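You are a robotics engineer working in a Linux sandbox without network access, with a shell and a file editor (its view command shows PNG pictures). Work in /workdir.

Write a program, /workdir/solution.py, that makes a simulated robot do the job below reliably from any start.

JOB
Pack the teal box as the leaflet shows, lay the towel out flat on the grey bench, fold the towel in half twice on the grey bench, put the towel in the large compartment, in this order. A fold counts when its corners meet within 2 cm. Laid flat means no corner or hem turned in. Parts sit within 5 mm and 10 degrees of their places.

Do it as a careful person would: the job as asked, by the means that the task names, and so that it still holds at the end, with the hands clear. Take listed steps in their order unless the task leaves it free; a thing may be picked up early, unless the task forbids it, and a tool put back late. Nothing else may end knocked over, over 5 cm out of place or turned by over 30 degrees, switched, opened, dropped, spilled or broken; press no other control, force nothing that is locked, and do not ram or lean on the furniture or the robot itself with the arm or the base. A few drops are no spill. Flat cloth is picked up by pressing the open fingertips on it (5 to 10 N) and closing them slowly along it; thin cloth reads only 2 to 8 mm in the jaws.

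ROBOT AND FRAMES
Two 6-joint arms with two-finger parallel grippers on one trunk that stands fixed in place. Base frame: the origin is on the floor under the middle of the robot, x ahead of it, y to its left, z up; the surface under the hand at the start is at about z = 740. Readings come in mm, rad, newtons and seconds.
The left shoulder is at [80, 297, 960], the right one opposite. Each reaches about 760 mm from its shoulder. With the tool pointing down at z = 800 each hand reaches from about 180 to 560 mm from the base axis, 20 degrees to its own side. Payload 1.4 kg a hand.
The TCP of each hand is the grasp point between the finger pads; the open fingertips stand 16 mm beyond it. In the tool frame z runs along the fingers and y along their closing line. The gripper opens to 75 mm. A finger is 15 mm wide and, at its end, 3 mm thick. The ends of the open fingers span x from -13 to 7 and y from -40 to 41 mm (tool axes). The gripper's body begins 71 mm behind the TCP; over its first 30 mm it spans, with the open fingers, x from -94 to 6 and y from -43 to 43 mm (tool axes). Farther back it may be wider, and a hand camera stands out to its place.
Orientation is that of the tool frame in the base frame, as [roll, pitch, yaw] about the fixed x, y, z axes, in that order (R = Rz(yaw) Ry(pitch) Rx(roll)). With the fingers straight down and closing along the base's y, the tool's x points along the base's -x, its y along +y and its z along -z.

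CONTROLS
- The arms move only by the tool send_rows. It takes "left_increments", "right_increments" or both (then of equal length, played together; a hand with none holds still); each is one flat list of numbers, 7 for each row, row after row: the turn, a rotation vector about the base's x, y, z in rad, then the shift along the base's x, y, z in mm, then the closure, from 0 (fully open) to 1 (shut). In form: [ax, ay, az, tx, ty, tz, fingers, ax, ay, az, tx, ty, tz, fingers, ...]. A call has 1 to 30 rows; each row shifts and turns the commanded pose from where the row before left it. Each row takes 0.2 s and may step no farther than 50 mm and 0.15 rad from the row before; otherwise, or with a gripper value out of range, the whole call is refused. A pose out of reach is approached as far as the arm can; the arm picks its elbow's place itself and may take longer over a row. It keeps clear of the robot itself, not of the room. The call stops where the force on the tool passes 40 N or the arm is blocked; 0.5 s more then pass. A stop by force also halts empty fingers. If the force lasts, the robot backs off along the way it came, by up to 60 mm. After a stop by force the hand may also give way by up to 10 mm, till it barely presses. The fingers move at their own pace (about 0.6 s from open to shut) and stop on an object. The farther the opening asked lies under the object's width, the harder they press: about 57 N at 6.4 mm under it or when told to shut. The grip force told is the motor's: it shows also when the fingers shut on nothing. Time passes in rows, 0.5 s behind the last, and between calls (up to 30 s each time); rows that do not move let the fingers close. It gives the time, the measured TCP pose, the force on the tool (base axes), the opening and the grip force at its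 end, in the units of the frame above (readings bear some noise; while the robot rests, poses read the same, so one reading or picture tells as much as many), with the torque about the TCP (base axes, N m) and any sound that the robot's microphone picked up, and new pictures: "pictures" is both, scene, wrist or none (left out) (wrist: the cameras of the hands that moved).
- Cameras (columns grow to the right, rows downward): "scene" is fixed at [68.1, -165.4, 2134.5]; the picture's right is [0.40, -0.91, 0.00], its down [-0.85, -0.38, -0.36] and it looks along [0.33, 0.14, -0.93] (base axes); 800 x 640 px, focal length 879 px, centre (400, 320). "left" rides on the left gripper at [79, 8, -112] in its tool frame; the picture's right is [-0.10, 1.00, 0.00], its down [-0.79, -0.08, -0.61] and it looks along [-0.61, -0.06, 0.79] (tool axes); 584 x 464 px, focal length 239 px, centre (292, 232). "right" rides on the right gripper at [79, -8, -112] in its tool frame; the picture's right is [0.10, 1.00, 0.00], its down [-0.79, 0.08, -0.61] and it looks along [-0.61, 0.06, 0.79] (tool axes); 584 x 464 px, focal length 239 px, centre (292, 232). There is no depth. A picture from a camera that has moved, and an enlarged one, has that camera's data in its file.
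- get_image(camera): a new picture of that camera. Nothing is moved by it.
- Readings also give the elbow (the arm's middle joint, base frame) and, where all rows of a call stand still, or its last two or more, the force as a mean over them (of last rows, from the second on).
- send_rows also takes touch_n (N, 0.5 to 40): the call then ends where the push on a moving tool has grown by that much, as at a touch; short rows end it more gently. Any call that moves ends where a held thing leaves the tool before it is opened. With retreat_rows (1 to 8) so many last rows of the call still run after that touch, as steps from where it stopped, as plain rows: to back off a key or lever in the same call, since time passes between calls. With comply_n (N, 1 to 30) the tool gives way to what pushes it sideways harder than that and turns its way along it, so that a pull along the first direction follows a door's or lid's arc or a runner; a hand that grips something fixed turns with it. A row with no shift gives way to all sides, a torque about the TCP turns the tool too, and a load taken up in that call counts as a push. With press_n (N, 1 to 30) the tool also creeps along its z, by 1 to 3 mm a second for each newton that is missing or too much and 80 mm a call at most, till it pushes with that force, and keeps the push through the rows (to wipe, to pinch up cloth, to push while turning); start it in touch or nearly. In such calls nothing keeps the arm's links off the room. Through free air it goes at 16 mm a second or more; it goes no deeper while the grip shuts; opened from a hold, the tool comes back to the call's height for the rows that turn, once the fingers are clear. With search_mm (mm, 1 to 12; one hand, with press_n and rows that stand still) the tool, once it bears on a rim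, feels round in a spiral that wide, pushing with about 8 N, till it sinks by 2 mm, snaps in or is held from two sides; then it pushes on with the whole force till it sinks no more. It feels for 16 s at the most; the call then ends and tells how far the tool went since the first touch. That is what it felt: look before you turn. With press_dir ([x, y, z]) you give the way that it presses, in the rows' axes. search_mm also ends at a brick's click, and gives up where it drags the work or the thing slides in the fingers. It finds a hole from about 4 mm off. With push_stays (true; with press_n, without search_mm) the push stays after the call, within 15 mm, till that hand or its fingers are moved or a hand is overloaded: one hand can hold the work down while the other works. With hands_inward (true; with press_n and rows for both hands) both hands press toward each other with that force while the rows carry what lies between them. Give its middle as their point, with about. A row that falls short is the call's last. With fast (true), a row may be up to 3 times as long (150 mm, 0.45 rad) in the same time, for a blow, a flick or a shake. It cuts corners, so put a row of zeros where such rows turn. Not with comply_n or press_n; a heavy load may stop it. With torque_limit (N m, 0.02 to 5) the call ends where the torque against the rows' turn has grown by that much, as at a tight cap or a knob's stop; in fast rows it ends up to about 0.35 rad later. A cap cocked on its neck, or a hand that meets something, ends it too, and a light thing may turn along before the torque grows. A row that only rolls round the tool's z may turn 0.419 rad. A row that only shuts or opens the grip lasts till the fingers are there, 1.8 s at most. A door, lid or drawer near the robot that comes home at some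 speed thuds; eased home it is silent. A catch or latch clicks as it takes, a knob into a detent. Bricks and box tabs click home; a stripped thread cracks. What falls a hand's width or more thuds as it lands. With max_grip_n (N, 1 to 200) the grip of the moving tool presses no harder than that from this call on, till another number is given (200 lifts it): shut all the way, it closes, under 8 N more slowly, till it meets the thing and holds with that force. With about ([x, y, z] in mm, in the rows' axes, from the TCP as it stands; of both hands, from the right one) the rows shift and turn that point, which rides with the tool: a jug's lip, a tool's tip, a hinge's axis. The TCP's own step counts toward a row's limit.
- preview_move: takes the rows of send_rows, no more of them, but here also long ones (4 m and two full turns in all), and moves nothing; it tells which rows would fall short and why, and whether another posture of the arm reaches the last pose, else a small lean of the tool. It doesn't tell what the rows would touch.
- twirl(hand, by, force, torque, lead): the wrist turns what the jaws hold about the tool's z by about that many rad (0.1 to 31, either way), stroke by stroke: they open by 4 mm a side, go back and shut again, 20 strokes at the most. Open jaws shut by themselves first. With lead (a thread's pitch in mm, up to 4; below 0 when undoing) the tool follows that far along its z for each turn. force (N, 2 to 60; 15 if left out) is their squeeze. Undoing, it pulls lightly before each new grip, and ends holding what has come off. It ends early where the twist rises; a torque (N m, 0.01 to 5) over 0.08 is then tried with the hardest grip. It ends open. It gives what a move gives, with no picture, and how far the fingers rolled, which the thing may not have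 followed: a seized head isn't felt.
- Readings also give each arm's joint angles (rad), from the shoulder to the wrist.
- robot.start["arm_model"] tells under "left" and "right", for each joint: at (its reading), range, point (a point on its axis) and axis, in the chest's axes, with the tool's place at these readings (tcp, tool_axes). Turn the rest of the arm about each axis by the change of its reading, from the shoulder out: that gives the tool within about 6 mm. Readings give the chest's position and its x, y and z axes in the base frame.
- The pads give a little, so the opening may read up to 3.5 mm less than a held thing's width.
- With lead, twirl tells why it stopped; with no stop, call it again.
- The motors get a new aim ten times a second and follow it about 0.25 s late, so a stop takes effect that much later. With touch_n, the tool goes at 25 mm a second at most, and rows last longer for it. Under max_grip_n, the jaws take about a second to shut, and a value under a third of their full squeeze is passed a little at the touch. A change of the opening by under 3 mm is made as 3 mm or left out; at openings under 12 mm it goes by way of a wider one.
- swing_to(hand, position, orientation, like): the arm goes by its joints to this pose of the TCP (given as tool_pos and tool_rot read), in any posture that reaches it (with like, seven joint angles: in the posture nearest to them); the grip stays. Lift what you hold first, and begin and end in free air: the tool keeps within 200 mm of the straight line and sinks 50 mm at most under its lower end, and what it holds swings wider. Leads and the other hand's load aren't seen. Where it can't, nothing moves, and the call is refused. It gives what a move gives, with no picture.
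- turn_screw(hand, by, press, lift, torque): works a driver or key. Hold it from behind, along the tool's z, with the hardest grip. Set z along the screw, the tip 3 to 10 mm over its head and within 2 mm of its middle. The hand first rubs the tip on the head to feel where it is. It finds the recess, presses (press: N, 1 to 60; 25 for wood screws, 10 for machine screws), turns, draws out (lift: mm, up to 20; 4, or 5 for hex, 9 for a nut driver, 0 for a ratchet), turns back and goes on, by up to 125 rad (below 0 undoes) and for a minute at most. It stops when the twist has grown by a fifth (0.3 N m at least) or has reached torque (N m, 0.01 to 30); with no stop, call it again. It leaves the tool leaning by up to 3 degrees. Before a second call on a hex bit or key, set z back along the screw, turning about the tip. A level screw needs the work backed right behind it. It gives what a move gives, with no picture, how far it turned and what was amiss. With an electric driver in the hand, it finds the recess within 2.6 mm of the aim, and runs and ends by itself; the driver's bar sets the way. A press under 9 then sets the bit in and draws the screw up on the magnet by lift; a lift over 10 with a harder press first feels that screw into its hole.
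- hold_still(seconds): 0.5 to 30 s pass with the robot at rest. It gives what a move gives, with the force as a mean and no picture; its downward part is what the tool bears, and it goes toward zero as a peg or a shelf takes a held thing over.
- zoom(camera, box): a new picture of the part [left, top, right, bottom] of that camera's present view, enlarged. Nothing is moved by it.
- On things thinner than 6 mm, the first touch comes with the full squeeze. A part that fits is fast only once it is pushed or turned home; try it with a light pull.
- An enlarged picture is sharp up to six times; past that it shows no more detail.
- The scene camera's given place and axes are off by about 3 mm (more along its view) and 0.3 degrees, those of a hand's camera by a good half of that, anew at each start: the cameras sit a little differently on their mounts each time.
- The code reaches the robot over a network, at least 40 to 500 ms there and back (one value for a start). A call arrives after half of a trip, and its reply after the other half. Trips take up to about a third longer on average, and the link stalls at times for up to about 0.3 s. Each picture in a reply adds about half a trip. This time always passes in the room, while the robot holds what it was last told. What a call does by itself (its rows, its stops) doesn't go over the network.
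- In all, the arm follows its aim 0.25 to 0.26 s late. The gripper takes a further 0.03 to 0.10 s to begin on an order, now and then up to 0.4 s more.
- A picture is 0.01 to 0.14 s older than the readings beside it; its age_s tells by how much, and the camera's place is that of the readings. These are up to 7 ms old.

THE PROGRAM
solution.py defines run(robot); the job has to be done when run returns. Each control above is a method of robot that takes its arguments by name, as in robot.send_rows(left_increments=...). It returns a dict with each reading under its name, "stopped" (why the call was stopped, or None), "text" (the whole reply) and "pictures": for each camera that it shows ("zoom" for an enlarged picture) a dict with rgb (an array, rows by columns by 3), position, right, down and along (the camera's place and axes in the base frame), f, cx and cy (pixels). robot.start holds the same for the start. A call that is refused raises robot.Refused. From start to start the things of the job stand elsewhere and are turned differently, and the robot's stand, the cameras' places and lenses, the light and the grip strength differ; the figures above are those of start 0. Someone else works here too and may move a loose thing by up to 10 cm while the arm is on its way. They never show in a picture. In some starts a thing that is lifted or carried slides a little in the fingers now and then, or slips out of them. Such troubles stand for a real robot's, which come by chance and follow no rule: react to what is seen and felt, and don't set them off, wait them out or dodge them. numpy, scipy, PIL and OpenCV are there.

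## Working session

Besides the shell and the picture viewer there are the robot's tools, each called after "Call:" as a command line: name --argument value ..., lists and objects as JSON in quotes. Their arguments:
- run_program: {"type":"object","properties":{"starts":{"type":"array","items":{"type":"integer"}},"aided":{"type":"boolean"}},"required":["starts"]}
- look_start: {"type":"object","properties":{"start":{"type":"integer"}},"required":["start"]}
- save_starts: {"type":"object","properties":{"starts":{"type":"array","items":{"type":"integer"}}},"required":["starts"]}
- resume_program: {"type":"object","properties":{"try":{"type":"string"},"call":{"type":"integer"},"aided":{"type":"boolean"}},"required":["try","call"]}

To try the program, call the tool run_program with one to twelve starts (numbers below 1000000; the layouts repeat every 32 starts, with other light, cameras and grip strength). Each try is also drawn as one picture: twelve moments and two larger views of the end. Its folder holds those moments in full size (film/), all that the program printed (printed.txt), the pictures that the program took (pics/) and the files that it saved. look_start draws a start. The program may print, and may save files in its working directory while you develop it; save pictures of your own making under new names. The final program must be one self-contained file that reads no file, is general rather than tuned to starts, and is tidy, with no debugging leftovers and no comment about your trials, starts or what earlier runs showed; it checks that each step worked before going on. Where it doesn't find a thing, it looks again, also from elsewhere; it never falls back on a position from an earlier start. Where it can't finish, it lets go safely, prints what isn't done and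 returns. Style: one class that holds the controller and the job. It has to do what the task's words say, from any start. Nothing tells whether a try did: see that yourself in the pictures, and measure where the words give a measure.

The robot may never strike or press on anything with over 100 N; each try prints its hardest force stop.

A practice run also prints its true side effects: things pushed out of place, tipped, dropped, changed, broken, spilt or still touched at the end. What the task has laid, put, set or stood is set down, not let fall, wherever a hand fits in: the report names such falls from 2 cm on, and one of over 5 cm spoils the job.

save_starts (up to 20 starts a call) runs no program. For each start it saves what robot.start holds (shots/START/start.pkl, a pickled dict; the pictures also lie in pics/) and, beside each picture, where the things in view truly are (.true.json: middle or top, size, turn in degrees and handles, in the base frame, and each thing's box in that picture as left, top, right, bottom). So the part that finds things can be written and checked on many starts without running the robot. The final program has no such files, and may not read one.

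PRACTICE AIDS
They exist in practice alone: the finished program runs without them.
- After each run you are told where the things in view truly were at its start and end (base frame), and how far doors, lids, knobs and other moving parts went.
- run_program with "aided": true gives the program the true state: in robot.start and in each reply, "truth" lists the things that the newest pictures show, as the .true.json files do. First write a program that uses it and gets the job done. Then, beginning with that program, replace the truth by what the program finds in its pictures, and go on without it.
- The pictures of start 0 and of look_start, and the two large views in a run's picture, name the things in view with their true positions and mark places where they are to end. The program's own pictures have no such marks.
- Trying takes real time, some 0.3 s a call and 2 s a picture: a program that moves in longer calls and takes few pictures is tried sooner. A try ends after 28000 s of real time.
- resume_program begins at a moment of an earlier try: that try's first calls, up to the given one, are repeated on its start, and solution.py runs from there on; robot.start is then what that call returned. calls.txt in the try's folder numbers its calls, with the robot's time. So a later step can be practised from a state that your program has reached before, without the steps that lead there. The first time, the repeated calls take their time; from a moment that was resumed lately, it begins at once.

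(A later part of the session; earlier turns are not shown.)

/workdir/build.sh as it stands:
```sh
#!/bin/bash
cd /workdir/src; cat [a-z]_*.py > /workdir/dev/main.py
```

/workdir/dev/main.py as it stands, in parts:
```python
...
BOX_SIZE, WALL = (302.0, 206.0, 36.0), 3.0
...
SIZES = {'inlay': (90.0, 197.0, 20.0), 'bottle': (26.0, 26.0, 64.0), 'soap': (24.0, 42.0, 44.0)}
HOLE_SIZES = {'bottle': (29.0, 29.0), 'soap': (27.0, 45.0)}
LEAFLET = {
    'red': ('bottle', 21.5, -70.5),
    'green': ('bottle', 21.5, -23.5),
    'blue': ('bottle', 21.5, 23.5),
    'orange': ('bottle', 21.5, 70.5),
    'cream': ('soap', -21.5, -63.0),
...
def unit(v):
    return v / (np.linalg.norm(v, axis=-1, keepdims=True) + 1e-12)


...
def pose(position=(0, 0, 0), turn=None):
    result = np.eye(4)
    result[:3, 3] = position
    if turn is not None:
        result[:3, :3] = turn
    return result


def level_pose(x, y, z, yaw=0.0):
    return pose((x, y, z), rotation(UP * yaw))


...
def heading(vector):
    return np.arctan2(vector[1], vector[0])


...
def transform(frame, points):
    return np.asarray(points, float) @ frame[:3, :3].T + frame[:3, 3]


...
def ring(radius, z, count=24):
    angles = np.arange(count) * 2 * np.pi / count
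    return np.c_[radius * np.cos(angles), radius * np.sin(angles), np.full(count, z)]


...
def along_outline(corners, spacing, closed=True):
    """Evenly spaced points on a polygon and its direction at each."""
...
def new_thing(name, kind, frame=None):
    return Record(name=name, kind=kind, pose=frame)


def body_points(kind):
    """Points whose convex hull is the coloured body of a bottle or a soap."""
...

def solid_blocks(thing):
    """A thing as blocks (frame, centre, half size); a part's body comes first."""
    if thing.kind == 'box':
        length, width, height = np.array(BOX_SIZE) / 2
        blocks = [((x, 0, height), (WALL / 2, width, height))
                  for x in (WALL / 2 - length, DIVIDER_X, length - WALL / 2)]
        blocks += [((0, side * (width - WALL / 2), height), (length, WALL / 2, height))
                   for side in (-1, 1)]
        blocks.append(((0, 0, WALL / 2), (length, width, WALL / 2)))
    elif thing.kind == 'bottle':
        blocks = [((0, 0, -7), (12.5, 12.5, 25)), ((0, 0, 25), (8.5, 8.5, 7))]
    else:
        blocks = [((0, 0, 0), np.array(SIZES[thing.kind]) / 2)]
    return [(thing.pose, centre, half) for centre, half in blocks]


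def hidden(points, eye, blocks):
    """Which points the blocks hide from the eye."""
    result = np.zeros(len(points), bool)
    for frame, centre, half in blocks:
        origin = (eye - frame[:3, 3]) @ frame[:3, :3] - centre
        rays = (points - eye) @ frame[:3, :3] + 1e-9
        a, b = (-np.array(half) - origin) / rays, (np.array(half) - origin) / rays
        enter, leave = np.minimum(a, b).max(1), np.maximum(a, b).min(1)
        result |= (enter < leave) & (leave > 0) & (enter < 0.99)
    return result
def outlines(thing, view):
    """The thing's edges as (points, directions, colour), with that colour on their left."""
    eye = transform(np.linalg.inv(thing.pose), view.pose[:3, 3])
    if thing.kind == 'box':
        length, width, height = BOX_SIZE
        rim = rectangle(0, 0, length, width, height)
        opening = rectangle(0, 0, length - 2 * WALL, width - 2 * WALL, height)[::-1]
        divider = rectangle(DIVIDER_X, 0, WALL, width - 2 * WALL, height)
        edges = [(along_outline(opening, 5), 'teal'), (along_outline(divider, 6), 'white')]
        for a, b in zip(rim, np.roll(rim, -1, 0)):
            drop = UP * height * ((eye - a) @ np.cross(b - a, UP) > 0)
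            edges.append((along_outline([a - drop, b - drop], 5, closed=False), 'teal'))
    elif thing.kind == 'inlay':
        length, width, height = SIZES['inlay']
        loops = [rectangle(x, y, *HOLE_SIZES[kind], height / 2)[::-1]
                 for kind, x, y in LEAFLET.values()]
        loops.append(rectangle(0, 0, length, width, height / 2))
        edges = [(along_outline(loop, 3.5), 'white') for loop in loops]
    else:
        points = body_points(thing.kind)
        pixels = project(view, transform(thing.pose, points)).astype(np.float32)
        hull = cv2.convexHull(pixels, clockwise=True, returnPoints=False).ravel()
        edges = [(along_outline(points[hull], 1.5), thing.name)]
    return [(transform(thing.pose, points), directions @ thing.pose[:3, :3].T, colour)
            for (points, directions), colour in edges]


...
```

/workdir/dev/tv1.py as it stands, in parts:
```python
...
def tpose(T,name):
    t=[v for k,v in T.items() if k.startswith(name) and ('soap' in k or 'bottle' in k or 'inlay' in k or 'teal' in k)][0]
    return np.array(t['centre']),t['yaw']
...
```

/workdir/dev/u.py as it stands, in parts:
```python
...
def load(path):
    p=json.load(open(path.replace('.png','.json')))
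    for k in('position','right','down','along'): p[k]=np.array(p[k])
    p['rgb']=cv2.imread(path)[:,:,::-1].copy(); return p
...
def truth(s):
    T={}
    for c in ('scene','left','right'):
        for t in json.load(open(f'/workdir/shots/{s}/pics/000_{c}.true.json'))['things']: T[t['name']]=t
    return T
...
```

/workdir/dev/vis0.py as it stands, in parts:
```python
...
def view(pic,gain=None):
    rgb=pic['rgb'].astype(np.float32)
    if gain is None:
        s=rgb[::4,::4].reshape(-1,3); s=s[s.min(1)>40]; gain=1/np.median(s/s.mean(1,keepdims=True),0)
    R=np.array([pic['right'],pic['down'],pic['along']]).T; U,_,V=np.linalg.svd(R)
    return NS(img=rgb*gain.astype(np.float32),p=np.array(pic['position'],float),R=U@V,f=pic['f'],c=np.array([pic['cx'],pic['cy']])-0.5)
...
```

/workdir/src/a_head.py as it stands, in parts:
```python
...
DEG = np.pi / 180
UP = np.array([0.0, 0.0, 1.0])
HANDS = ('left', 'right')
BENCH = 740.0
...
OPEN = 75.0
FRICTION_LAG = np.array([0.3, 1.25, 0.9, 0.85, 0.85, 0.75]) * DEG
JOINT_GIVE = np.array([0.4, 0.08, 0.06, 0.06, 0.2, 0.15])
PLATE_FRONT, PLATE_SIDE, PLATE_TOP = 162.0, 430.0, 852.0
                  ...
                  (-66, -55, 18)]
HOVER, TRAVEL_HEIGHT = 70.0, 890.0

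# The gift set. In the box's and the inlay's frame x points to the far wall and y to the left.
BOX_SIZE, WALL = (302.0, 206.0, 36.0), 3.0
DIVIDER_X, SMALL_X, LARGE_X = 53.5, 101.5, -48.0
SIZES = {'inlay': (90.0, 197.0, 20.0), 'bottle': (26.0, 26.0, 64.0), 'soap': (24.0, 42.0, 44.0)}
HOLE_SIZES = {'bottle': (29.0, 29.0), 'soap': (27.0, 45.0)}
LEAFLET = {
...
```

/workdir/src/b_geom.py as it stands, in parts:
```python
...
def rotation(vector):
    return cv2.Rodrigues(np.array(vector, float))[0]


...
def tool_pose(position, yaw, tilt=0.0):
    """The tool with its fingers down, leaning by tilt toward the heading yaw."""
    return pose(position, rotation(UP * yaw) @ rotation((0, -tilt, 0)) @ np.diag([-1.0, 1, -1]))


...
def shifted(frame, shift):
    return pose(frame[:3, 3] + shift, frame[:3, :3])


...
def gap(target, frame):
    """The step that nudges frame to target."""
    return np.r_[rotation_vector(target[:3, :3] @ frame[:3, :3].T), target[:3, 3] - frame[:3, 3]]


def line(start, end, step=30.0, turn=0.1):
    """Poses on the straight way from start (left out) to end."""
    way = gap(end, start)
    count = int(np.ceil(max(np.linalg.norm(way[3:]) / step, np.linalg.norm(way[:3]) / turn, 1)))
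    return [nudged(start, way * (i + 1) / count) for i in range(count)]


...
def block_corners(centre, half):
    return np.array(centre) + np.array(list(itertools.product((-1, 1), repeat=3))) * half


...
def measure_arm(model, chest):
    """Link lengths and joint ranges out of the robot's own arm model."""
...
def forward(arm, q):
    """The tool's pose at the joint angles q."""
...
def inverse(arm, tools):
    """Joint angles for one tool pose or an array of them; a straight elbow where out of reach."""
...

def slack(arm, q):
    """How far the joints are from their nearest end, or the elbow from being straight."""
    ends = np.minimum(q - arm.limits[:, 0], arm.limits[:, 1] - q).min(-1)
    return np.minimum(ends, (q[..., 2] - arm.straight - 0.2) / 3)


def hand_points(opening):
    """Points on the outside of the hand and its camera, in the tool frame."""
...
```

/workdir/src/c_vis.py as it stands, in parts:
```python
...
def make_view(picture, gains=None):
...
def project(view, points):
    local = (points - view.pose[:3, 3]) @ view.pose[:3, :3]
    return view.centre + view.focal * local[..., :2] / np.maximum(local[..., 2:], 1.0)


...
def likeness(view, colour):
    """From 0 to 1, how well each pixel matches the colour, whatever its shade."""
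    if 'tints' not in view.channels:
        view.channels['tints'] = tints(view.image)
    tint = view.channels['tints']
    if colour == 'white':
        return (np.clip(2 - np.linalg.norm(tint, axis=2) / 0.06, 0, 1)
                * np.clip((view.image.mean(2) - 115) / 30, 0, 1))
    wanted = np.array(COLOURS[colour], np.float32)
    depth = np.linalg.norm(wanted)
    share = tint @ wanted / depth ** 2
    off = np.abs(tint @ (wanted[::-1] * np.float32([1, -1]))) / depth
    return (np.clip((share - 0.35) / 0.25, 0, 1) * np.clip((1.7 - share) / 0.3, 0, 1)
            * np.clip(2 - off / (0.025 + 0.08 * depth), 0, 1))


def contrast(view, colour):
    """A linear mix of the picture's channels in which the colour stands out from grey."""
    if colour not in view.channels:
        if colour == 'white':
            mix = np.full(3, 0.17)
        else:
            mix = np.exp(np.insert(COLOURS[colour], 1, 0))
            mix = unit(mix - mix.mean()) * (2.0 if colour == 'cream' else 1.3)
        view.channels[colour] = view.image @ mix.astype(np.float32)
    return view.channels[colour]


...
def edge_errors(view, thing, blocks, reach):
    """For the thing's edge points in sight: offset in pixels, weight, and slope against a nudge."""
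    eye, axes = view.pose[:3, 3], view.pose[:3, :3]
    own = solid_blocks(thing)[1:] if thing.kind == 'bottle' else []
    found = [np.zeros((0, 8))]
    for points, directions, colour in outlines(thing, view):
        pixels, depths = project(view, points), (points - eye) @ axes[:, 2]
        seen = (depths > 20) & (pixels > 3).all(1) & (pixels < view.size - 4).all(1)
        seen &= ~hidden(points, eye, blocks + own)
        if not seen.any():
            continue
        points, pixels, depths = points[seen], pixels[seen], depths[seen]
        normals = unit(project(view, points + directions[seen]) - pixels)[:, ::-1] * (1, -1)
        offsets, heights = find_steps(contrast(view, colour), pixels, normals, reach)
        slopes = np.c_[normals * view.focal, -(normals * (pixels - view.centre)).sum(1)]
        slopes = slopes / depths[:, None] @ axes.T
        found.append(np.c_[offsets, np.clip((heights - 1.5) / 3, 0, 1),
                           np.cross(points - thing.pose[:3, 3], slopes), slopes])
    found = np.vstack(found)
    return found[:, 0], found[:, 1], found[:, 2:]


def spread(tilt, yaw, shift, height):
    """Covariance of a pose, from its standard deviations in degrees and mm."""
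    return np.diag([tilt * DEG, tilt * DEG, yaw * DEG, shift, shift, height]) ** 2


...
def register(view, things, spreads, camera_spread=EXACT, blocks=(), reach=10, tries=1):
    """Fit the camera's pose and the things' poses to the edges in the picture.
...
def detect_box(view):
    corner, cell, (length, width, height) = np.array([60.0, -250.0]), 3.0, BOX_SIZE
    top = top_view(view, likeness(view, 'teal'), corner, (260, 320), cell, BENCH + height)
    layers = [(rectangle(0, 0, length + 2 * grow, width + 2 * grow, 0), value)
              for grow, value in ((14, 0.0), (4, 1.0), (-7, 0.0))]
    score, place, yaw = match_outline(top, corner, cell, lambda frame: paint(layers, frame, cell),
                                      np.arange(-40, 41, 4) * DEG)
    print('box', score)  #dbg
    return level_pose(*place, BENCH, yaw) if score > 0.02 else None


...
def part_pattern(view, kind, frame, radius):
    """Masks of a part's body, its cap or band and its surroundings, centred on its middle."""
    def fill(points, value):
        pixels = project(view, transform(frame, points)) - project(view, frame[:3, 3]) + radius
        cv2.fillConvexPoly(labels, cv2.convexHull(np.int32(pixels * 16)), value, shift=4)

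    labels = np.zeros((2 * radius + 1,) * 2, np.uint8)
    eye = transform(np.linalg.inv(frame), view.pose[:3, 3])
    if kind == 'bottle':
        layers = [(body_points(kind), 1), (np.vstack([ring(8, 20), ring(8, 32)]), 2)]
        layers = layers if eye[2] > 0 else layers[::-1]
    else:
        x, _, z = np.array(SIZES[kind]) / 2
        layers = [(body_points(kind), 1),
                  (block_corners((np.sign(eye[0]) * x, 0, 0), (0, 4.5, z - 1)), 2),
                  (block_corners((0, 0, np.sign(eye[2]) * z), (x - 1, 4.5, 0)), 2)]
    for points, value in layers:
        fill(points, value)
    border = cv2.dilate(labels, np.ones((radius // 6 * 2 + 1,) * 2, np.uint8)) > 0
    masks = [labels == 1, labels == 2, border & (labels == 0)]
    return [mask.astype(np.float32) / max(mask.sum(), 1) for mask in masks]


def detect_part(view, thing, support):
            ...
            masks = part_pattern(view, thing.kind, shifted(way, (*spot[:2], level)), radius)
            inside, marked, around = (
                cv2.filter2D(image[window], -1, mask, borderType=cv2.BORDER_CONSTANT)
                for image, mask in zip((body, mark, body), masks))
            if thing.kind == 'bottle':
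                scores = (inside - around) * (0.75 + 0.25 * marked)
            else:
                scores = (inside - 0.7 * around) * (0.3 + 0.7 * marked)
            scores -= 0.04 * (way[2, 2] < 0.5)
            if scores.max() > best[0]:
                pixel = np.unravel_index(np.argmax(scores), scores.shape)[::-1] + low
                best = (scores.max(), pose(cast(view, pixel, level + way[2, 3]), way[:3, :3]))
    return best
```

View /workdir/dev/t.jpg

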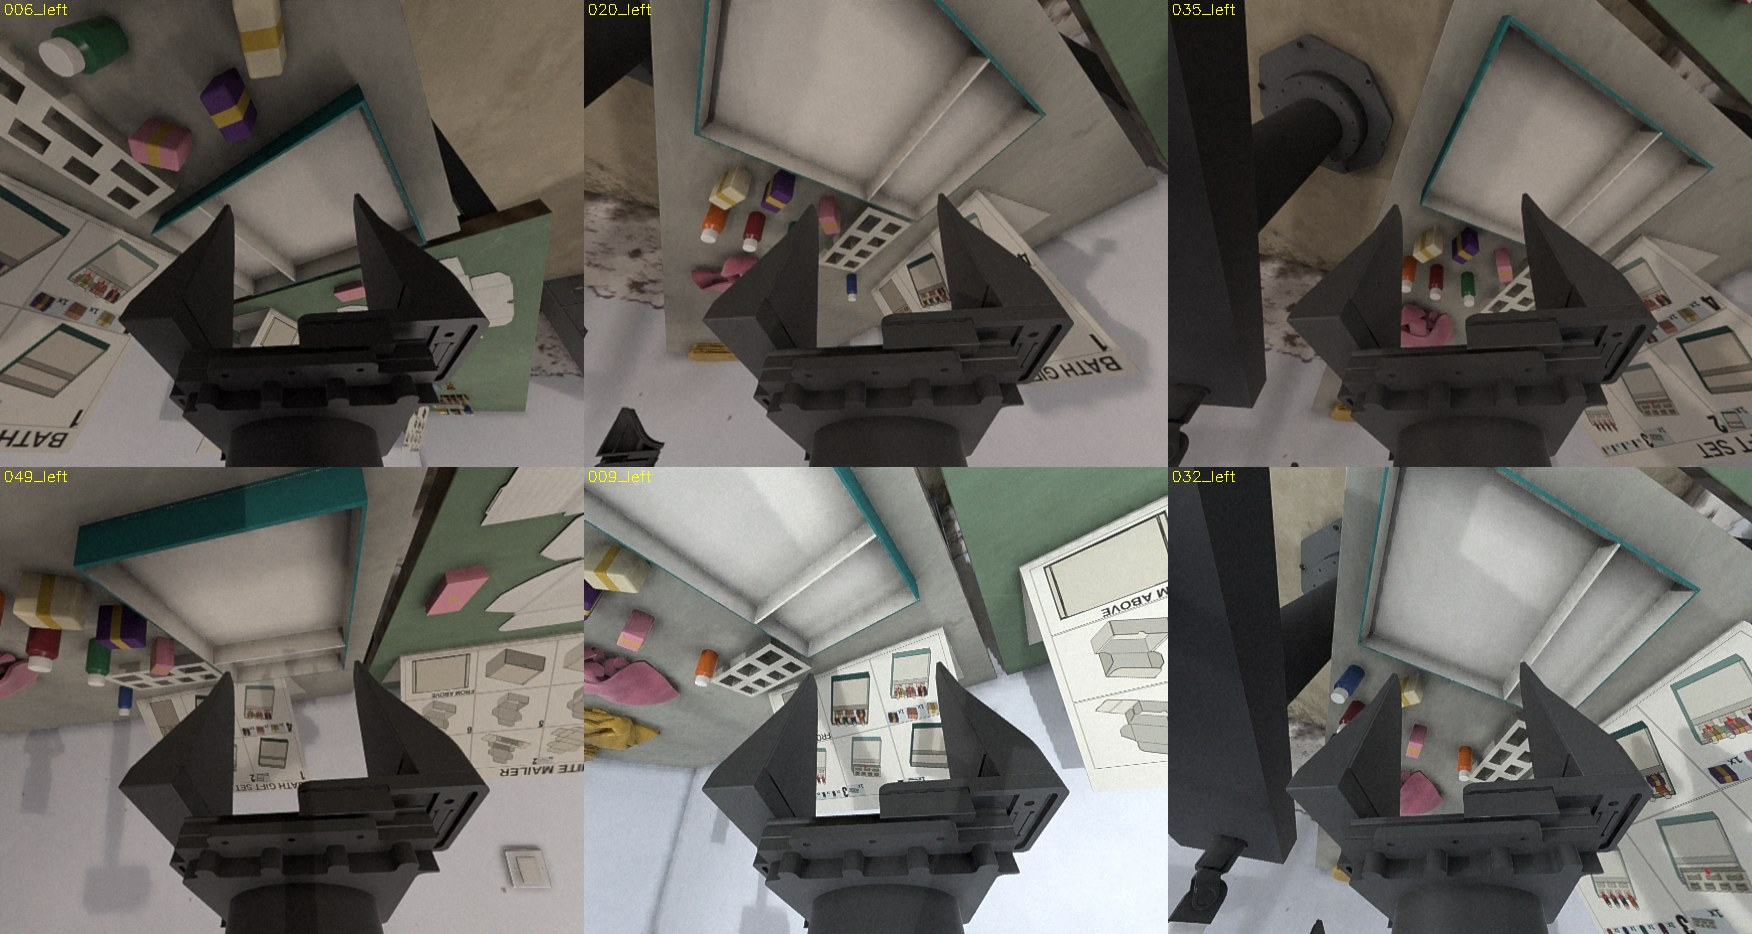

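```bash
cd /workdir; python - <<'E'
s=open('src/b_geom.py').read()
old=s[s.index("    else:\n        points = body_points(thing.kind)"):s.index("    return [(transform(thing.pose, points), directions @")]
new='''    elif thing.kind == 'bottle':
        points, directions = silhouette(body_points('bottle'))
        free = ~hidden(points, eye, [(pose(), (0, 0, 26), (9, 9, 7))])
        edges = [((points[free], directions[free]), thing.name), (silhouette(cap_points()), 'white')]
    else:
        points, directions = silhouette(body_points('soap'))
        free = np.abs(points[:, 1]) > BAND + 3
        edges = [((points[free], directions[free]), thing.name)]
        for axis, other in ((0, 2), (2, 0)):
            half, normal = np.array(SIZES['soap']) / 2, np.eye(3)[axis] * np.sign(eye[axis])
            if unit(eye - half * normal) @ normal > 0.3:
                for side in (-1, 1):
                    middle, run = half * normal + (0, side * BAND, 0), np.cross(normal, (0, side, 0))
                    ends = [middle + k * run * (half[other] - 3) for k in (-1, 1)]
                    edges.append((along_outline(ends, 2.5, closed=False), 'gold'))
'''
s=s.replace(old,new)
s=s.replace('''    eye = transform(np.linalg.inv(thing.pose), view.pose[:3, 3])
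    if thing.kind == 'box':
        length, width, height = BOX_SIZE
        rim''','''    def silhouette(corners):
        pixels = project(view, transform(thing.pose, corners)).astype(np.float32)
        hull = cv2.convexHull(pixels, clockwise=True, returnPoints=False).ravel()
        return along_outline(corners[hull], 1.5)

    eye = transform(np.linalg.inv(thing.pose), view.pose[:3, 3])
    if thing.kind == 'box':
        length, width, height = BOX_SIZE
        rim''')
s=s.replace('''def solid_blocks(thing):''','''def cap_points():
    return np.vstack([ring(8.5, 20.5), ring(8.5, 30.5), ring(7.3, 32)])


def solid_blocks(thing):''')
open('src/b_geom.py','w').write(s)
s=open('src/a_head.py').read()
s=s.replace("HOLE_SIZES =","BAND = 4.5\nHOLE_SIZES =")
open('src/a_head.py','w').write(s)
s=open('src/c_vis.py').read()
s=s.replace("""    own = solid_blocks(thing)[1:] if thing.kind == 'bottle' else []
""","").replace("blocks + own","blocks")
s=s.replace("(np.vstack([ring(8, 20), ring(8, 32)]), 2)","(cap_points(), 2)").replace("(0, 4.5, z - 1)","(0, BAND, z - 1)").replace("(x - 1, 4.5, 0)","(x - 1, BAND, 0)")
s=s.replace("""            mix = unit(mix - mix.mean()) * (2.0 if colour == 'cream' else 1.3)
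""","""            mix = unit(mix - mix.mean()) * (2.0 if colour == 'cream' else 1.3)
            mix -= DARK * (colour in ('red', 'green', 'blue', 'purple'))
""").replace("def contrast(","DARK=0.1\ndef contrast(")
s=s.replace("scores -= 0.04 * (way[2, 2] < 0.5)","scores -= 0.1 * (way[2, 2] < 0.5)").replace("    print('box', score)  #dbg\n","")
s=s.replace("""        return (np.clip(2 - np.linalg.norm(tint, axis=2) / 0.06, 0, 1)
                * np.clip((view.image.mean(2) - 115) / 30, 0, 1))""","""        light = view.image.mean(2)
        around = np.minimum(cv2.blur(light, (int(view.focal / 15) | 1,) * 2), 115)
        return (np.clip(2 - np.linalg.norm(tint, axis=2) / 0.06, 0, 1)
                * np.clip((light / around - 1) / 0.25, 0, 1))""")
open('src/c_vis.py','w').write(s)
E
./build.sh; cat > dev/tv3.py <<'E'
import sys,glob,time; sys.path.insert(0,'/workdir/dev')
import main
from main import *
from u import load,truth
from tv1 import tpose
for dark in (0,0.1,0.2):
  main.DARK=dark; E={n:[] for n in LEAFLET}
  for s in range(32):
    f=sorted(glob.glob(f'/workdir/runs/010_start{s}/pics/*scene.png'))
    p=load(f[-1] if f else f'/workdir/shots/{s}/pics/000_scene.png'); T=truth(s); v=make_view(p); e={}
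    for n,(k,x,y) in LEAFLET.items():
        try: c,yaw=tpose(T,n)
        except IndexError: continue
        t=new_thing(n,k,level_pose(*c,np.radians(yaw-90)))
        r=register(v,[t],[spread(.01,3,5,.01)],reach=7,tries=5)
        if r.shares[0]>.75: e[n]=np.r_[r.poses[0][:2,3]-c[:2],(np.degrees(heading(r.poses[0][:,0]))-yaw)%180-90,r.shares[0]]
    if len(e)>3:
        m=np.median(list(e.values()),0)*[1,1,0,0]
        for n in e: E[n].append(e[n]-m)
  print(dark)
  for n in E: a=np.array(E[n]); print('  ',n,len(a),np.sqrt((a**2).mean(0)),np.median(np.abs(a),0))
E
python dev/tv3.py
```

```text
0
   red 29 [0.43 0.43 0.27 0.98] [0.24 0.26 0.16 0.99]
   green 29 [0.79 0.55 0.34 0.95] [0.41 0.32 0.18 0.95]
   blue 30 [0.75 0.39 0.19 0.98] [0.19 0.24 0.08 1.  ]
   orange 31 [0.45 0.88 0.22 0.97] [0.17 0.31 0.07 0.99]
   cream 26 [0.46 0.57 1.01 0.96] [0.13 0.21 0.83 0.98]
   pink 31 [0.39 0.66 0.86 0.99] [0.2  0.43 0.55 1.  ]
   purple 27 [0.45 0.44 2.27 0.93] [0.36 0.31 1.85 0.93]
0.1
   red 29 [0.38 0.53 0.31 0.97] [0.24 0.16 0.19 0.98]
   green 29 [0.68 0.48 0.3  0.97] [0.34 0.36 0.18 0.98]
   blue 30 [0.72 0.49 0.28 0.98] [0.2  0.28 0.11 0.99]
   orange 31 [0.48 0.76 0.22 0.97] [0.19 0.43 0.07 0.99]
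   cream 26 [0.49 0.6  1.01 0.96] [0.14 0.29 0.83 0.98]
   pink 31 [0.4  0.5  0.86 0.99] [0.24 0.27 0.55 1.  ]
   purple 29 [0.35 0.42 1.17 0.97] [0.26 0.2  0.99 0.99]
0.2
   red 29 [0.38 0.54 0.3  0.97] [0.24 0.13 0.17 0.97]
   green 29 [0.67 0.46 0.31 0.97] [0.3  0.36 0.2  0.98]
   blue 30 [0.72 0.51 0.3  0.97] [0.23 0.29 0.12 0.98]
   orange 31 [0.48 0.77 0.22 0.97] [0.22 0.45 0.07 0.99]
   cream 26 [0.5  0.61 1.01 0.96] [0.13 0.27 0.83 0.98]
   pink 31 [0.39 0.5  0.86 0.99] [0.24 0.25 0.55 1.  ]
   purple 29 [0.35 0.42 0.95 0.97] [0.24 0.2  0.62 1.  ]
```

```bash
cd /workdir; sed -i 's/^DARK=0.1$//; s/mix -= DARK \*/mix -= 0.15 */' src/c_vis.py; python - <<'E'
s=open('/workdir/src/c_vis.py').read()
s=s.replace("\n\n\n\ndef contrast","\n\n\ndef contrast")
open('/workdir/src/c_vis.py','w').write(s)
E
cat > src/d_plan.py <<'E'


# ---------------------------------------------------------------- planning

def grasps(kind):
    """Ways to hold a thing: the tool's pose in its frame, the width met and a cost."""
    found = []
    if kind == 'inlay':
        webs = [(21.5, 0, 0, 18), (21.5, 47, 0, 18), (21.5, -47, 0, 18), (-21.5, 31.5, 0, 18),
                (-21.5, -31.5, 0, 18), (-0.5, 70.5, 90, 15), (-0.5, -70.5, 90, 15)]
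        for (x, y, yaw, width), flip, tilt in itertools.product(webs, (0, 180), range(-10, 56, 5)):
            depth = np.interp(tilt, (30, 55), (11, 6.5))
            tip = transform(level_pose(x, y, 10 - depth, (yaw + flip) * DEG),
                            (0.22 * tilt - 2.7, 0, 0))
            tool = tool_pose(tip, (yaw + flip) * DEG, tilt * DEG) @ pose((0, 0, -16))
            found.append((tool, width, abs(y) / 60 + ((tilt - 15) / 22) ** 2))
    else:
        sides = [(0, 26)] if kind == 'bottle' else [(0, 42), (90, 24)]
        for (yaw, width), tilt in itertools.product(sides, np.arange(-105, 106, 7.5)):
            height, back = (9, 7) if kind == 'bottle' else (11, 9)
            tool = tool_pose(UP * height, yaw * DEG, tilt * DEG) @ pose((0, 0, -back))
            found.append((tool, width, min(((tilt - 5) / 35) ** 2, 2.0)))
    return [Record(tool=tool, width=width, cost=cost) for tool, width, cost in found]


def symmetries(kind):
    """The turns that leave a thing looking the same."""
    if kind == 'bottle':
        return np.array([level_pose(0, 0, 0, yaw * DEG) for yaw in range(0, 360, 15)])
    flips = [np.pi * axis for axis in np.eye(3)] if kind == 'soap' else []
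    return np.array([pose(turn=rotation(turn)) for turn in [np.zeros(3), *flips]])


def map_cells(points):
    return (np.asarray(points)[..., :2] - MAP_CORNER) / MAP_CELL


def heights_at(heights, points):
    cells = np.clip(np.rint(map_cells(points)).astype(int), 0, np.array(MAP_SHAPE) - 1)
    return heights[cells[..., 0], cells[..., 1]]


def grown(heights, margin):
    size = 2 * round(margin / MAP_CELL) + 1
    return cv2.dilate(heights, cv2.getStructuringElement(cv2.MORPH_ELLIPSE, (size, size)))


def footprint(points):
    mask = np.zeros(MAP_SHAPE, np.uint8)
    cells = np.int32(map_cells(points)[:, ::-1] * 16)
    return cv2.fillConvexPoly(mask, cv2.convexHull(cells), 1, shift=4) > 0


def height_map(things, cloth):
    """Heights of the robot's plate, of cloth and of the things; a slope keeps off what is behind."""
    x, y = np.indices(MAP_SHAPE) * MAP_CELL + MAP_CORNER[:, None, None]
    behind = max(thing.pose[0, 3] + (170 if thing.kind == 'box' else 50) for thing in things)
    heights = BENCH + np.maximum(2 * (x - behind), 55 * cloth)
    heights[(x < PLATE_FRONT) & (np.abs(y) < PLATE_SIDE)] = PLATE_TOP
    for thing in things:
        for frame, centre, half in solid_blocks(thing):
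            corners = transform(frame, block_corners(centre, half))
            heights = np.maximum(heights, footprint(corners) * corners[:, 2].max())
    return heights.astype(np.float32)


def lift_of(tools):
    """The shift from a grasp to the pose above it; it leads away from the robot's plate."""
    forward_share = np.clip((PLATE_FRONT + 75 - tools[..., 0, 3]) / 100, 0, 0.6)
    return HOVER * np.stack([forward_share, 0 * forward_share, 0 * forward_share + 1], -1)


def grasp_costs(arm, states, kind, options, maps, spare):
    """For each resting pose and grasp the cost, and the symmetric twin of the pose that has it."""
    twins = np.array(states)[:, None] @ symmetries(kind)
    costs = np.full((len(states), len(options), twins.shape[1]), np.inf)
    for j, grasp in enumerate(options):
        if grasp.cost == np.inf:
            continue
        tools = twins @ grasp.tool
        where = np.nonzero((np.abs(tools[..., 2, 1]) < 0.35) & (tools[..., 2, 2] < -0.4))
        tools = tools[where]
        above = tools.copy()
        above[:, :3, 3] += lift_of(tools)
        q = joints_for(arm, tools)
        room = np.minimum(slack(arm, q), slack(arm, joints_for(arm, above)))
        keep = room > 2.5 * DEG
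        tools, q, room = tools[keep], q[keep], room[keep]
        points = hand_points(grasp.width + spare) @ tools[:, :3, :3].transpose(0, 2, 1)
        points += tools[:, None, :3, 3]
        cost = (np.clip(1 - room / (9 * DEG), 0, 1) ** 2 * 3 + (q[:, 5] / 2.5) ** 2
                + (q[:, 4] - np.pi / 2) ** 2 + 8 * np.abs(tools[:, 2, 1]))
        for heights, lowest, price in maps:
            cost += np.where((points[..., 2] - heights_at(heights, points)).min(1) < lowest, price, 0)
        costs[where[0][keep], j, where[1][keep]] = cost
    return costs.min(2), twins[np.arange(len(states))[:, None], costs.argmin(2)]


def cheapest_route(costs, extras):
    """The moves (column, from, to) that lead from state 0 to state 1; costs is state by column."""
    totals, routes = np.full(len(costs), np.inf), {0: []}
    totals[0] = 0
    for _ in range(4):
        leaving = totals[:, None] + costs
        sources = leaving.argmin(0)
        arriving = leaving.min(0) + costs + extras
        earlier = dict(routes)
        for state in np.nonzero(arriving.min(1) < totals)[0]:
            column = arriving[state].argmin()
            routes[state] = earlier[sources[column]] + [(column, sources[column], state)]
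        totals = np.minimum(totals, arriving.min(1))
    return totals[1], routes.get(1)
E
python - <<'E'
s=open('/workdir/src/b_geom.py').read()
s=s.replace('''def slack(arm, q):''','''def joints_for(arm, tools):
    """Joint readings at which the tool truly has these poses."""
    tools = np.array(tools)
    tools[..., :3, 3] -= arm.errors[6:9]
    return inverse(arm, tools) - arm.errors[:6]


def slack(arm, q):''')
open('/workdir/src/b_geom.py','w').write(s)
s=open('/workdir/src/a_head.py').read()
s=s.replace("HOVER, TRAVEL_HEIGHT = 70.0, 890.0\n","""HOVER, TRAVEL_HEIGHT = 70.0, 890.0
# How far off the joint readings, the arm's base and the hand camera's mount may be.
ARM_DOUBT = np.r_[np.array([0.7, 0.7, 1.0, 3.0, 3.0, 3.0]) * DEG, 8, 8, 6, 1.7, 1.7, 1.7]

# The map of the bench.
MAP_CORNER, MAP_CELL, MAP_SHAPE = np.array([60.0, -750.0]), 2.5, (320, 600)
""")
open('/workdir/src/a_head.py','w').write(s)
E
cat > src/e_ctl.py <<'E'


class Setback(Exception):
    """A step did not go as meant; the job looks at the bench again and goes on from there."""


class GiftPacker:
    def __init__(self, robot):
        self.robot, start = robot, robot.start
        self.arms, self.things, self.cloth = {}, {}, np.zeros(MAP_SHAPE, bool)
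        for hand in HANDS:
            arm = measure_arm(start['arm_model'][hand], np.array(start['chest position']))
            vars(arm).update(hand=hand, errors=np.zeros(12), doubt=np.diag(ARM_DOUBT ** 2),
                             residual=pose(), lag=FRICTION_LAG.copy(), opening=OPEN, held=None)
            self.arms[hand] = arm
        self.read(start)
        for hand, arm in self.arms.items():
            arm.command = arm.q
            camera = make_view(start['pictures'][hand]).pose
            arm.mount = np.linalg.inv(forward(arm, arm.q)) @ camera

    # ------------------------------------------------------------ moving

    def read(self, reply):
        self.reply = reply
        for hand, arm in self.arms.items():
            roll, pitch, yaw = reply[hand + '_tool_rot']
            turn = rotation(UP * yaw) @ rotation((0, pitch, 0)) @ rotation((roll, 0, 0))
            arm.q = inverse(arm, pose(reply[hand + '_tool_pos'], turn))
            arm.width = reply[hand + '_width']

    @staticmethod
    def modelled_tool(arm, errors):
        q = arm.q + errors[:6] - JOINT_GIVE * (arm.command - arm.q)
        return shifted(forward(arm, q), errors[6:9])

    def tool(self, arm):
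        """Where the tool truly is."""
        return self.modelled_tool(arm, arm.errors) @ arm.residual

    def anchor(self, arm):
        """Make the commanded pose known again, by commanding the pose that is read."""
        here = arm.q
        self.read(self.robot.swing_to(hand=arm.hand, position=self.reply[arm.hand + '_tool_pos'],
                                      orientation=self.reply[arm.hand + '_tool_rot'],
                                      like=self.reply[arm.hand + '_joint angles']))
        arm.command = here

    @staticmethod
    def commands(arm, path):
        """Joint commands that run ahead of a path of true poses by what friction holds back."""
        q, commands = arm.q, []
        lead = np.clip(arm.command - q, -arm.lag - DEG, arm.lag + DEG)
        for wanted in joints_for(arm, np.array(path) @ np.linalg.inv(arm.residual)):
            step = wanted + JOINT_GIVE * lead - q
            moving = np.abs(step) > STEADY
            loaded = lead * np.sign(step) > 0.5 * arm.lag
            far = np.minimum(np.abs(step) / (3 * DEG), 1)
            fresh = np.sign(step) * arm.lag * (0.85 + 0.15 * far)
            lead = lead + moving * np.where(loaded, far, 1) * (fresh - lead)
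            q = np.where(moving, wanted + JOINT_GIVE * lead, q)
            commands.append(q + lead)
        return commands

    def rows(self, commands, rest=0):
        """The increments for each hand that play these joint commands together."""
        count = max(len(steps) for steps in commands.values())
        rows = {hand: [] for hand in commands}
        for i in range(count + rest):
            pairs = {}
            for hand, steps in commands.items():
                arm = self.arms[hand]
                steps = [arm.command, *steps]
                pairs[hand] = [forward(arm, steps[min(k, len(steps) - 1)]) for k in (i, i + 1)]
            ways = {hand: gap(after, before) for hand, (before, after) in pairs.items()}
            parts = 1 + int(max(max(np.linalg.norm(way[:3]) / 0.148, np.linalg.norm(way[3:]) / 49.5)
                                for way in ways.values()))
            for hand, way in ways.items():
                rows[hand] += [[*way / parts, 1 - self.arms[hand].opening / OPEN]] * parts
        return {hand: np.array(listed) for hand, listed in rows.items()}

    def drive(self, commands, rest=0, **options):
        rows = self.rows(commands, rest)
        before = {hand: self.arms[hand].q for hand in rows}
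        for first in range(0, max(len(listed) for listed in rows.values()), 30):
            self.read(self.robot.send_rows(
                **{hand + '_increments': listed[first:first + 30].ravel().tolist()
                   for hand, listed in rows.items()}, **options))
            trouble = self.reply['stopped'] or any('reach' in key for key in self.reply)
            if trouble:
                self.note('stop', self.reply['text'][:600])  #dbg
                for hand in rows:
                    self.anchor(self.arms[hand])
                raise Setback(f'the arm was stopped ({trouble})')
        for hand, steps in commands.items():
            arm = self.arms[hand]
            last = steps[-1] - (steps[-3] if len(steps) > 2 else before[hand])
            arm.command = steps[-1]
            lead = (arm.command - arm.q) * np.sign(last)
            sound = (np.abs(last) > DEG) & (np.abs(arm.q - before[hand]) > 2 * DEG) & (rest > 0)
            arm.lag += 0.15 * sound * np.clip(lead - arm.lag, -0.4 * DEG, 0.4 * DEG)
            self.trace.append((hand, self.reply['t'], len(steps), arm.command, arm.q, arm.lag.copy(), self.reply[hand + '_ft_force']))  #dbg

    def move(self, paths, rest=1, **options):
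        """Take the tools along paths of true poses, given by hand."""
        self.drive({hand: self.commands(self.arms[hand], path) for hand, path in paths.items()},
                   rest, **options)

    def set_fingers(self, openings, rest=0, **options):
        for hand, opening in openings.items():
            self.arms[hand].opening = float(np.clip(opening, 0, OPEN))
        self.drive({hand: [self.arms[hand].command] for hand in openings}, rest, **options)

    def miss(self, arm, target, points=((0, 0, 0),)):
        """How far points that ride with the tool are from where they would be at the target."""
        return np.linalg.norm(transform(self.tool(arm), points) - transform(target, points),
                              axis=1).max()

    def settle(self, targets, tolerance, points=((0, 0, 0), (0, 0, -25)), tries=5):
        """Creep on to the targets till the readings agree with them."""
        for _ in range(tries):
            paths = {hand: [target] for hand, target in targets.items()
                     if self.miss(self.arms[hand], target, points) > tolerance}
            self.note('settle', [round(self.miss(self.arms[h], t, points), 1) for h, t in targets.items()])  #dbg
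            if not paths:
                break
            self.move(paths)

    def glide(self, arm, target, step=12.0, tolerance=None, **options):
        self.move({arm.hand: line(self.tool(arm), target, step)})
        if tolerance:
            self.settle({arm.hand: target}, tolerance, **options)

    def route(self, arm, target, start=None):
        """A path to the target that rises first, crosses above the things and then comes down."""
        start = self.tool(arm) if start is None else start
        ends = [shifted(end, UP * max(TRAVEL_HEIGHT - end[2, 3], 0)) for end in (start, target)]
        a, b = joints_for(arm, ends)
        count = int(np.abs((b - a) / (0.07, 0.07, 0.09, 0.12, 0.12, 0.13)).max()) + 1
        path = line(start, ends[0], 25)
        for share in np.arange(1, count) / count:
            tool = shifted(forward(arm, a + share * (b - a) + arm.errors[:6]), arm.errors[6:9])
            tool[2, 3] = max(tool[2, 3], TRAVEL_HEIGHT)
            tool[0, 3] = min(tool[0, 3], max(ends[0][0, 3], ends[1][0, 3], 450))
            path.append(tool)
        return path + [ends[1]] + line(ends[1], target, 20)

    def travel(self, targets):
        for hand in targets:
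            self.arms[hand].residual = pose()
        self.move({hand: self.route(self.arms[hand], target) for hand, target in targets.items()})

    def park(self, hands=HANDS):
        """Swing the arms out to the sides, clear of the scene camera's view of the work."""
        targets = {}
        for hand in hands:
            arm = self.arms[hand]
            yaw = arm.side * 75 * DEG
            spot = transform(level_pose(*arm.base[:2], 0, yaw), (300, 0, 960))
            if np.linalg.norm(self.tool(arm)[:3, 3] - spot) > 60:
                targets[hand] = tool_pose(spot, yaw, 10 * DEG)
        if targets:
            self.travel(targets)

    def feasible(self, arm, path):
        """Whether the robot itself finds every pose of the path in reach."""
        poses = [forward(arm, q) for q in [arm.command, *joints_for(arm, path)]]
        rows = [value for before, after in zip(poses, poses[1:])
                for value in (*gap(after, before), 1 - arm.opening / OPEN)]
        reply = self.robot.preview_move(**{arm.hand + '_increments': [float(v) for v in rows]})
        self.note('preview', reply['text'][:400])  #dbg
        return 'fall short' not in reply['text']

    trace = []  #dbg
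    def note(self, *words):  #dbg
        with open('log.txt', 'a') as f:  #dbg
            print(f"{self.reply['t']:.0f}", *[np.round(w, 2) if isinstance(w, (np.ndarray, float, list)) else w for w in words], file=f)  #dbg
E
cat >> src/a_head.py <<'E'
E
sed -i 's/^JOINT_GIVE = .*/&\nSTEADY = np.array([0.04, 0.04, 0.05, 0.1, 0.1, 0.2]) * DEG/' src/a_head.py
python - <<'E'
import pickle
s=pickle.load(open('/workdir/shots/0/start.pkl','rb')); print(s.keys()); print(s['text'][:1500] if 'text' in s else '')
E
grep -h preview -A1 runs/009_start30/calls.txt | head; tail -5 runs/009_start30/printed.txt | cut -c1-400
```

```text
dict_keys(['stopped', 'text', 't', 'left_tool_pos', 'left_tool_rot', 'left_ft_force', 'left_torque', 'left_width', 'left_gripper_force', 'left_joint angles', 'left_elbow', 'right_tool_pos', 'right_tool_rot', 'right_ft_force', 'right_torque', 'right_width', 'right_gripper_force', 'right_joint angles', 'right_elbow', 'chest position', 'chest axes', 'pictures', 'arm_model'])
t: 0.0
left_tool_pos: [361.6, 239.5, 955.2]
left_tool_rot: [-3.136, 0.0, 3.133]
left_ft_force: [0.7, -0.5, 0.5]
left_torque: [0.0, 0.0, -0.02]
left_width: 74.9
left_gripper_force: 0.0
left_joint angles: [0.173, 0.305, 0.0, 1.571, 1.265, 1.566, 0.164]
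left_elbow: [158.0, 283.0, 1211.7]
right_tool_pos: [267.4, -61.5, 954.8]
right_tool_rot: [-3.133, 0.011, -3.126]
right_ft_force: [0.1, 0.4, -0.5]
right_torque: [0.0, 0.02, -0.02]
right_width: 74.9
right_gripper_force: 0.1
right_joint angles: [0.768, 0.288, 0.0, 1.593, 1.26, 1.585, 0.752]
right_elbow: [128.0, -234.0, 1212.9]
chest position: [-0.1, 0.1, 960.0]
chest axes: [[1.0, 0.0004, 0.0], [-0.0004, 1.0, 0.0], [0.0, 0.0, 1.0]]
6 2.9 s preview_move
7 3.0 s preview_move
8 3.1 s preview_move
9 3.2 s preview_move
10 3.3 s preview_move
11 3.4 s preview_move
12 3.5 s preview_move
13 3.6 s preview_move
14 3.7 s preview_move
15 3.8 s preview_move
-130 40 ['260:ik', '230:ik', '200:ik', '172:ik']
90 0 ['260:every row is in reach', '230:every row is in reach', "200:left hand would fall short: row 3 (row 3: the arm would meet the robot's body; short by 35.0 mm and 0.0 rad; no clear posture reaches the last pose fr", "172:left hand would fall short: row 3 (row 3: the arm would meet the robot's body; short by 63.0 mm and 0.0 rad; no clear posture reaches the last pose fr"]
60 0 ['260:every row is in reach', '230:every row is in reach', "200:left hand would fall short: row 3 (row 3: the arm would meet the robot's body; short by 28.0 mm and 0.0 rad; no clear posture reaches the last pose fr", "172:left hand would fall short: row 3 (row 3: the arm would meet the robot's body; short by 59.0 mm and 0.0 rad; no clear posture reaches the last pose fr"]
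-60 -15 ['260:every row is in reach', '230:every row is in reach', "200:left hand would fall short: row 3 (row 3: the arm would meet the robot's body; short by 22.0 mm and 0.0 rad; no clear posture reaches the last pose fr", "172:left hand would fall short: row 3 (row 3: the arm would meet the robot's body; short by 54.0 mm and 0.0 rad; no clear posture reaches the last pose fr"]
-45 -25 ['260:every row is in reach', '230:every row is in reach', '200:every row is in reach', "172:left hand would fall short: row 3 (row 3: the arm would meet the robot's body; short by 44.0 mm and 0.0 rad; no clear posture reaches the last pose fr"]
```

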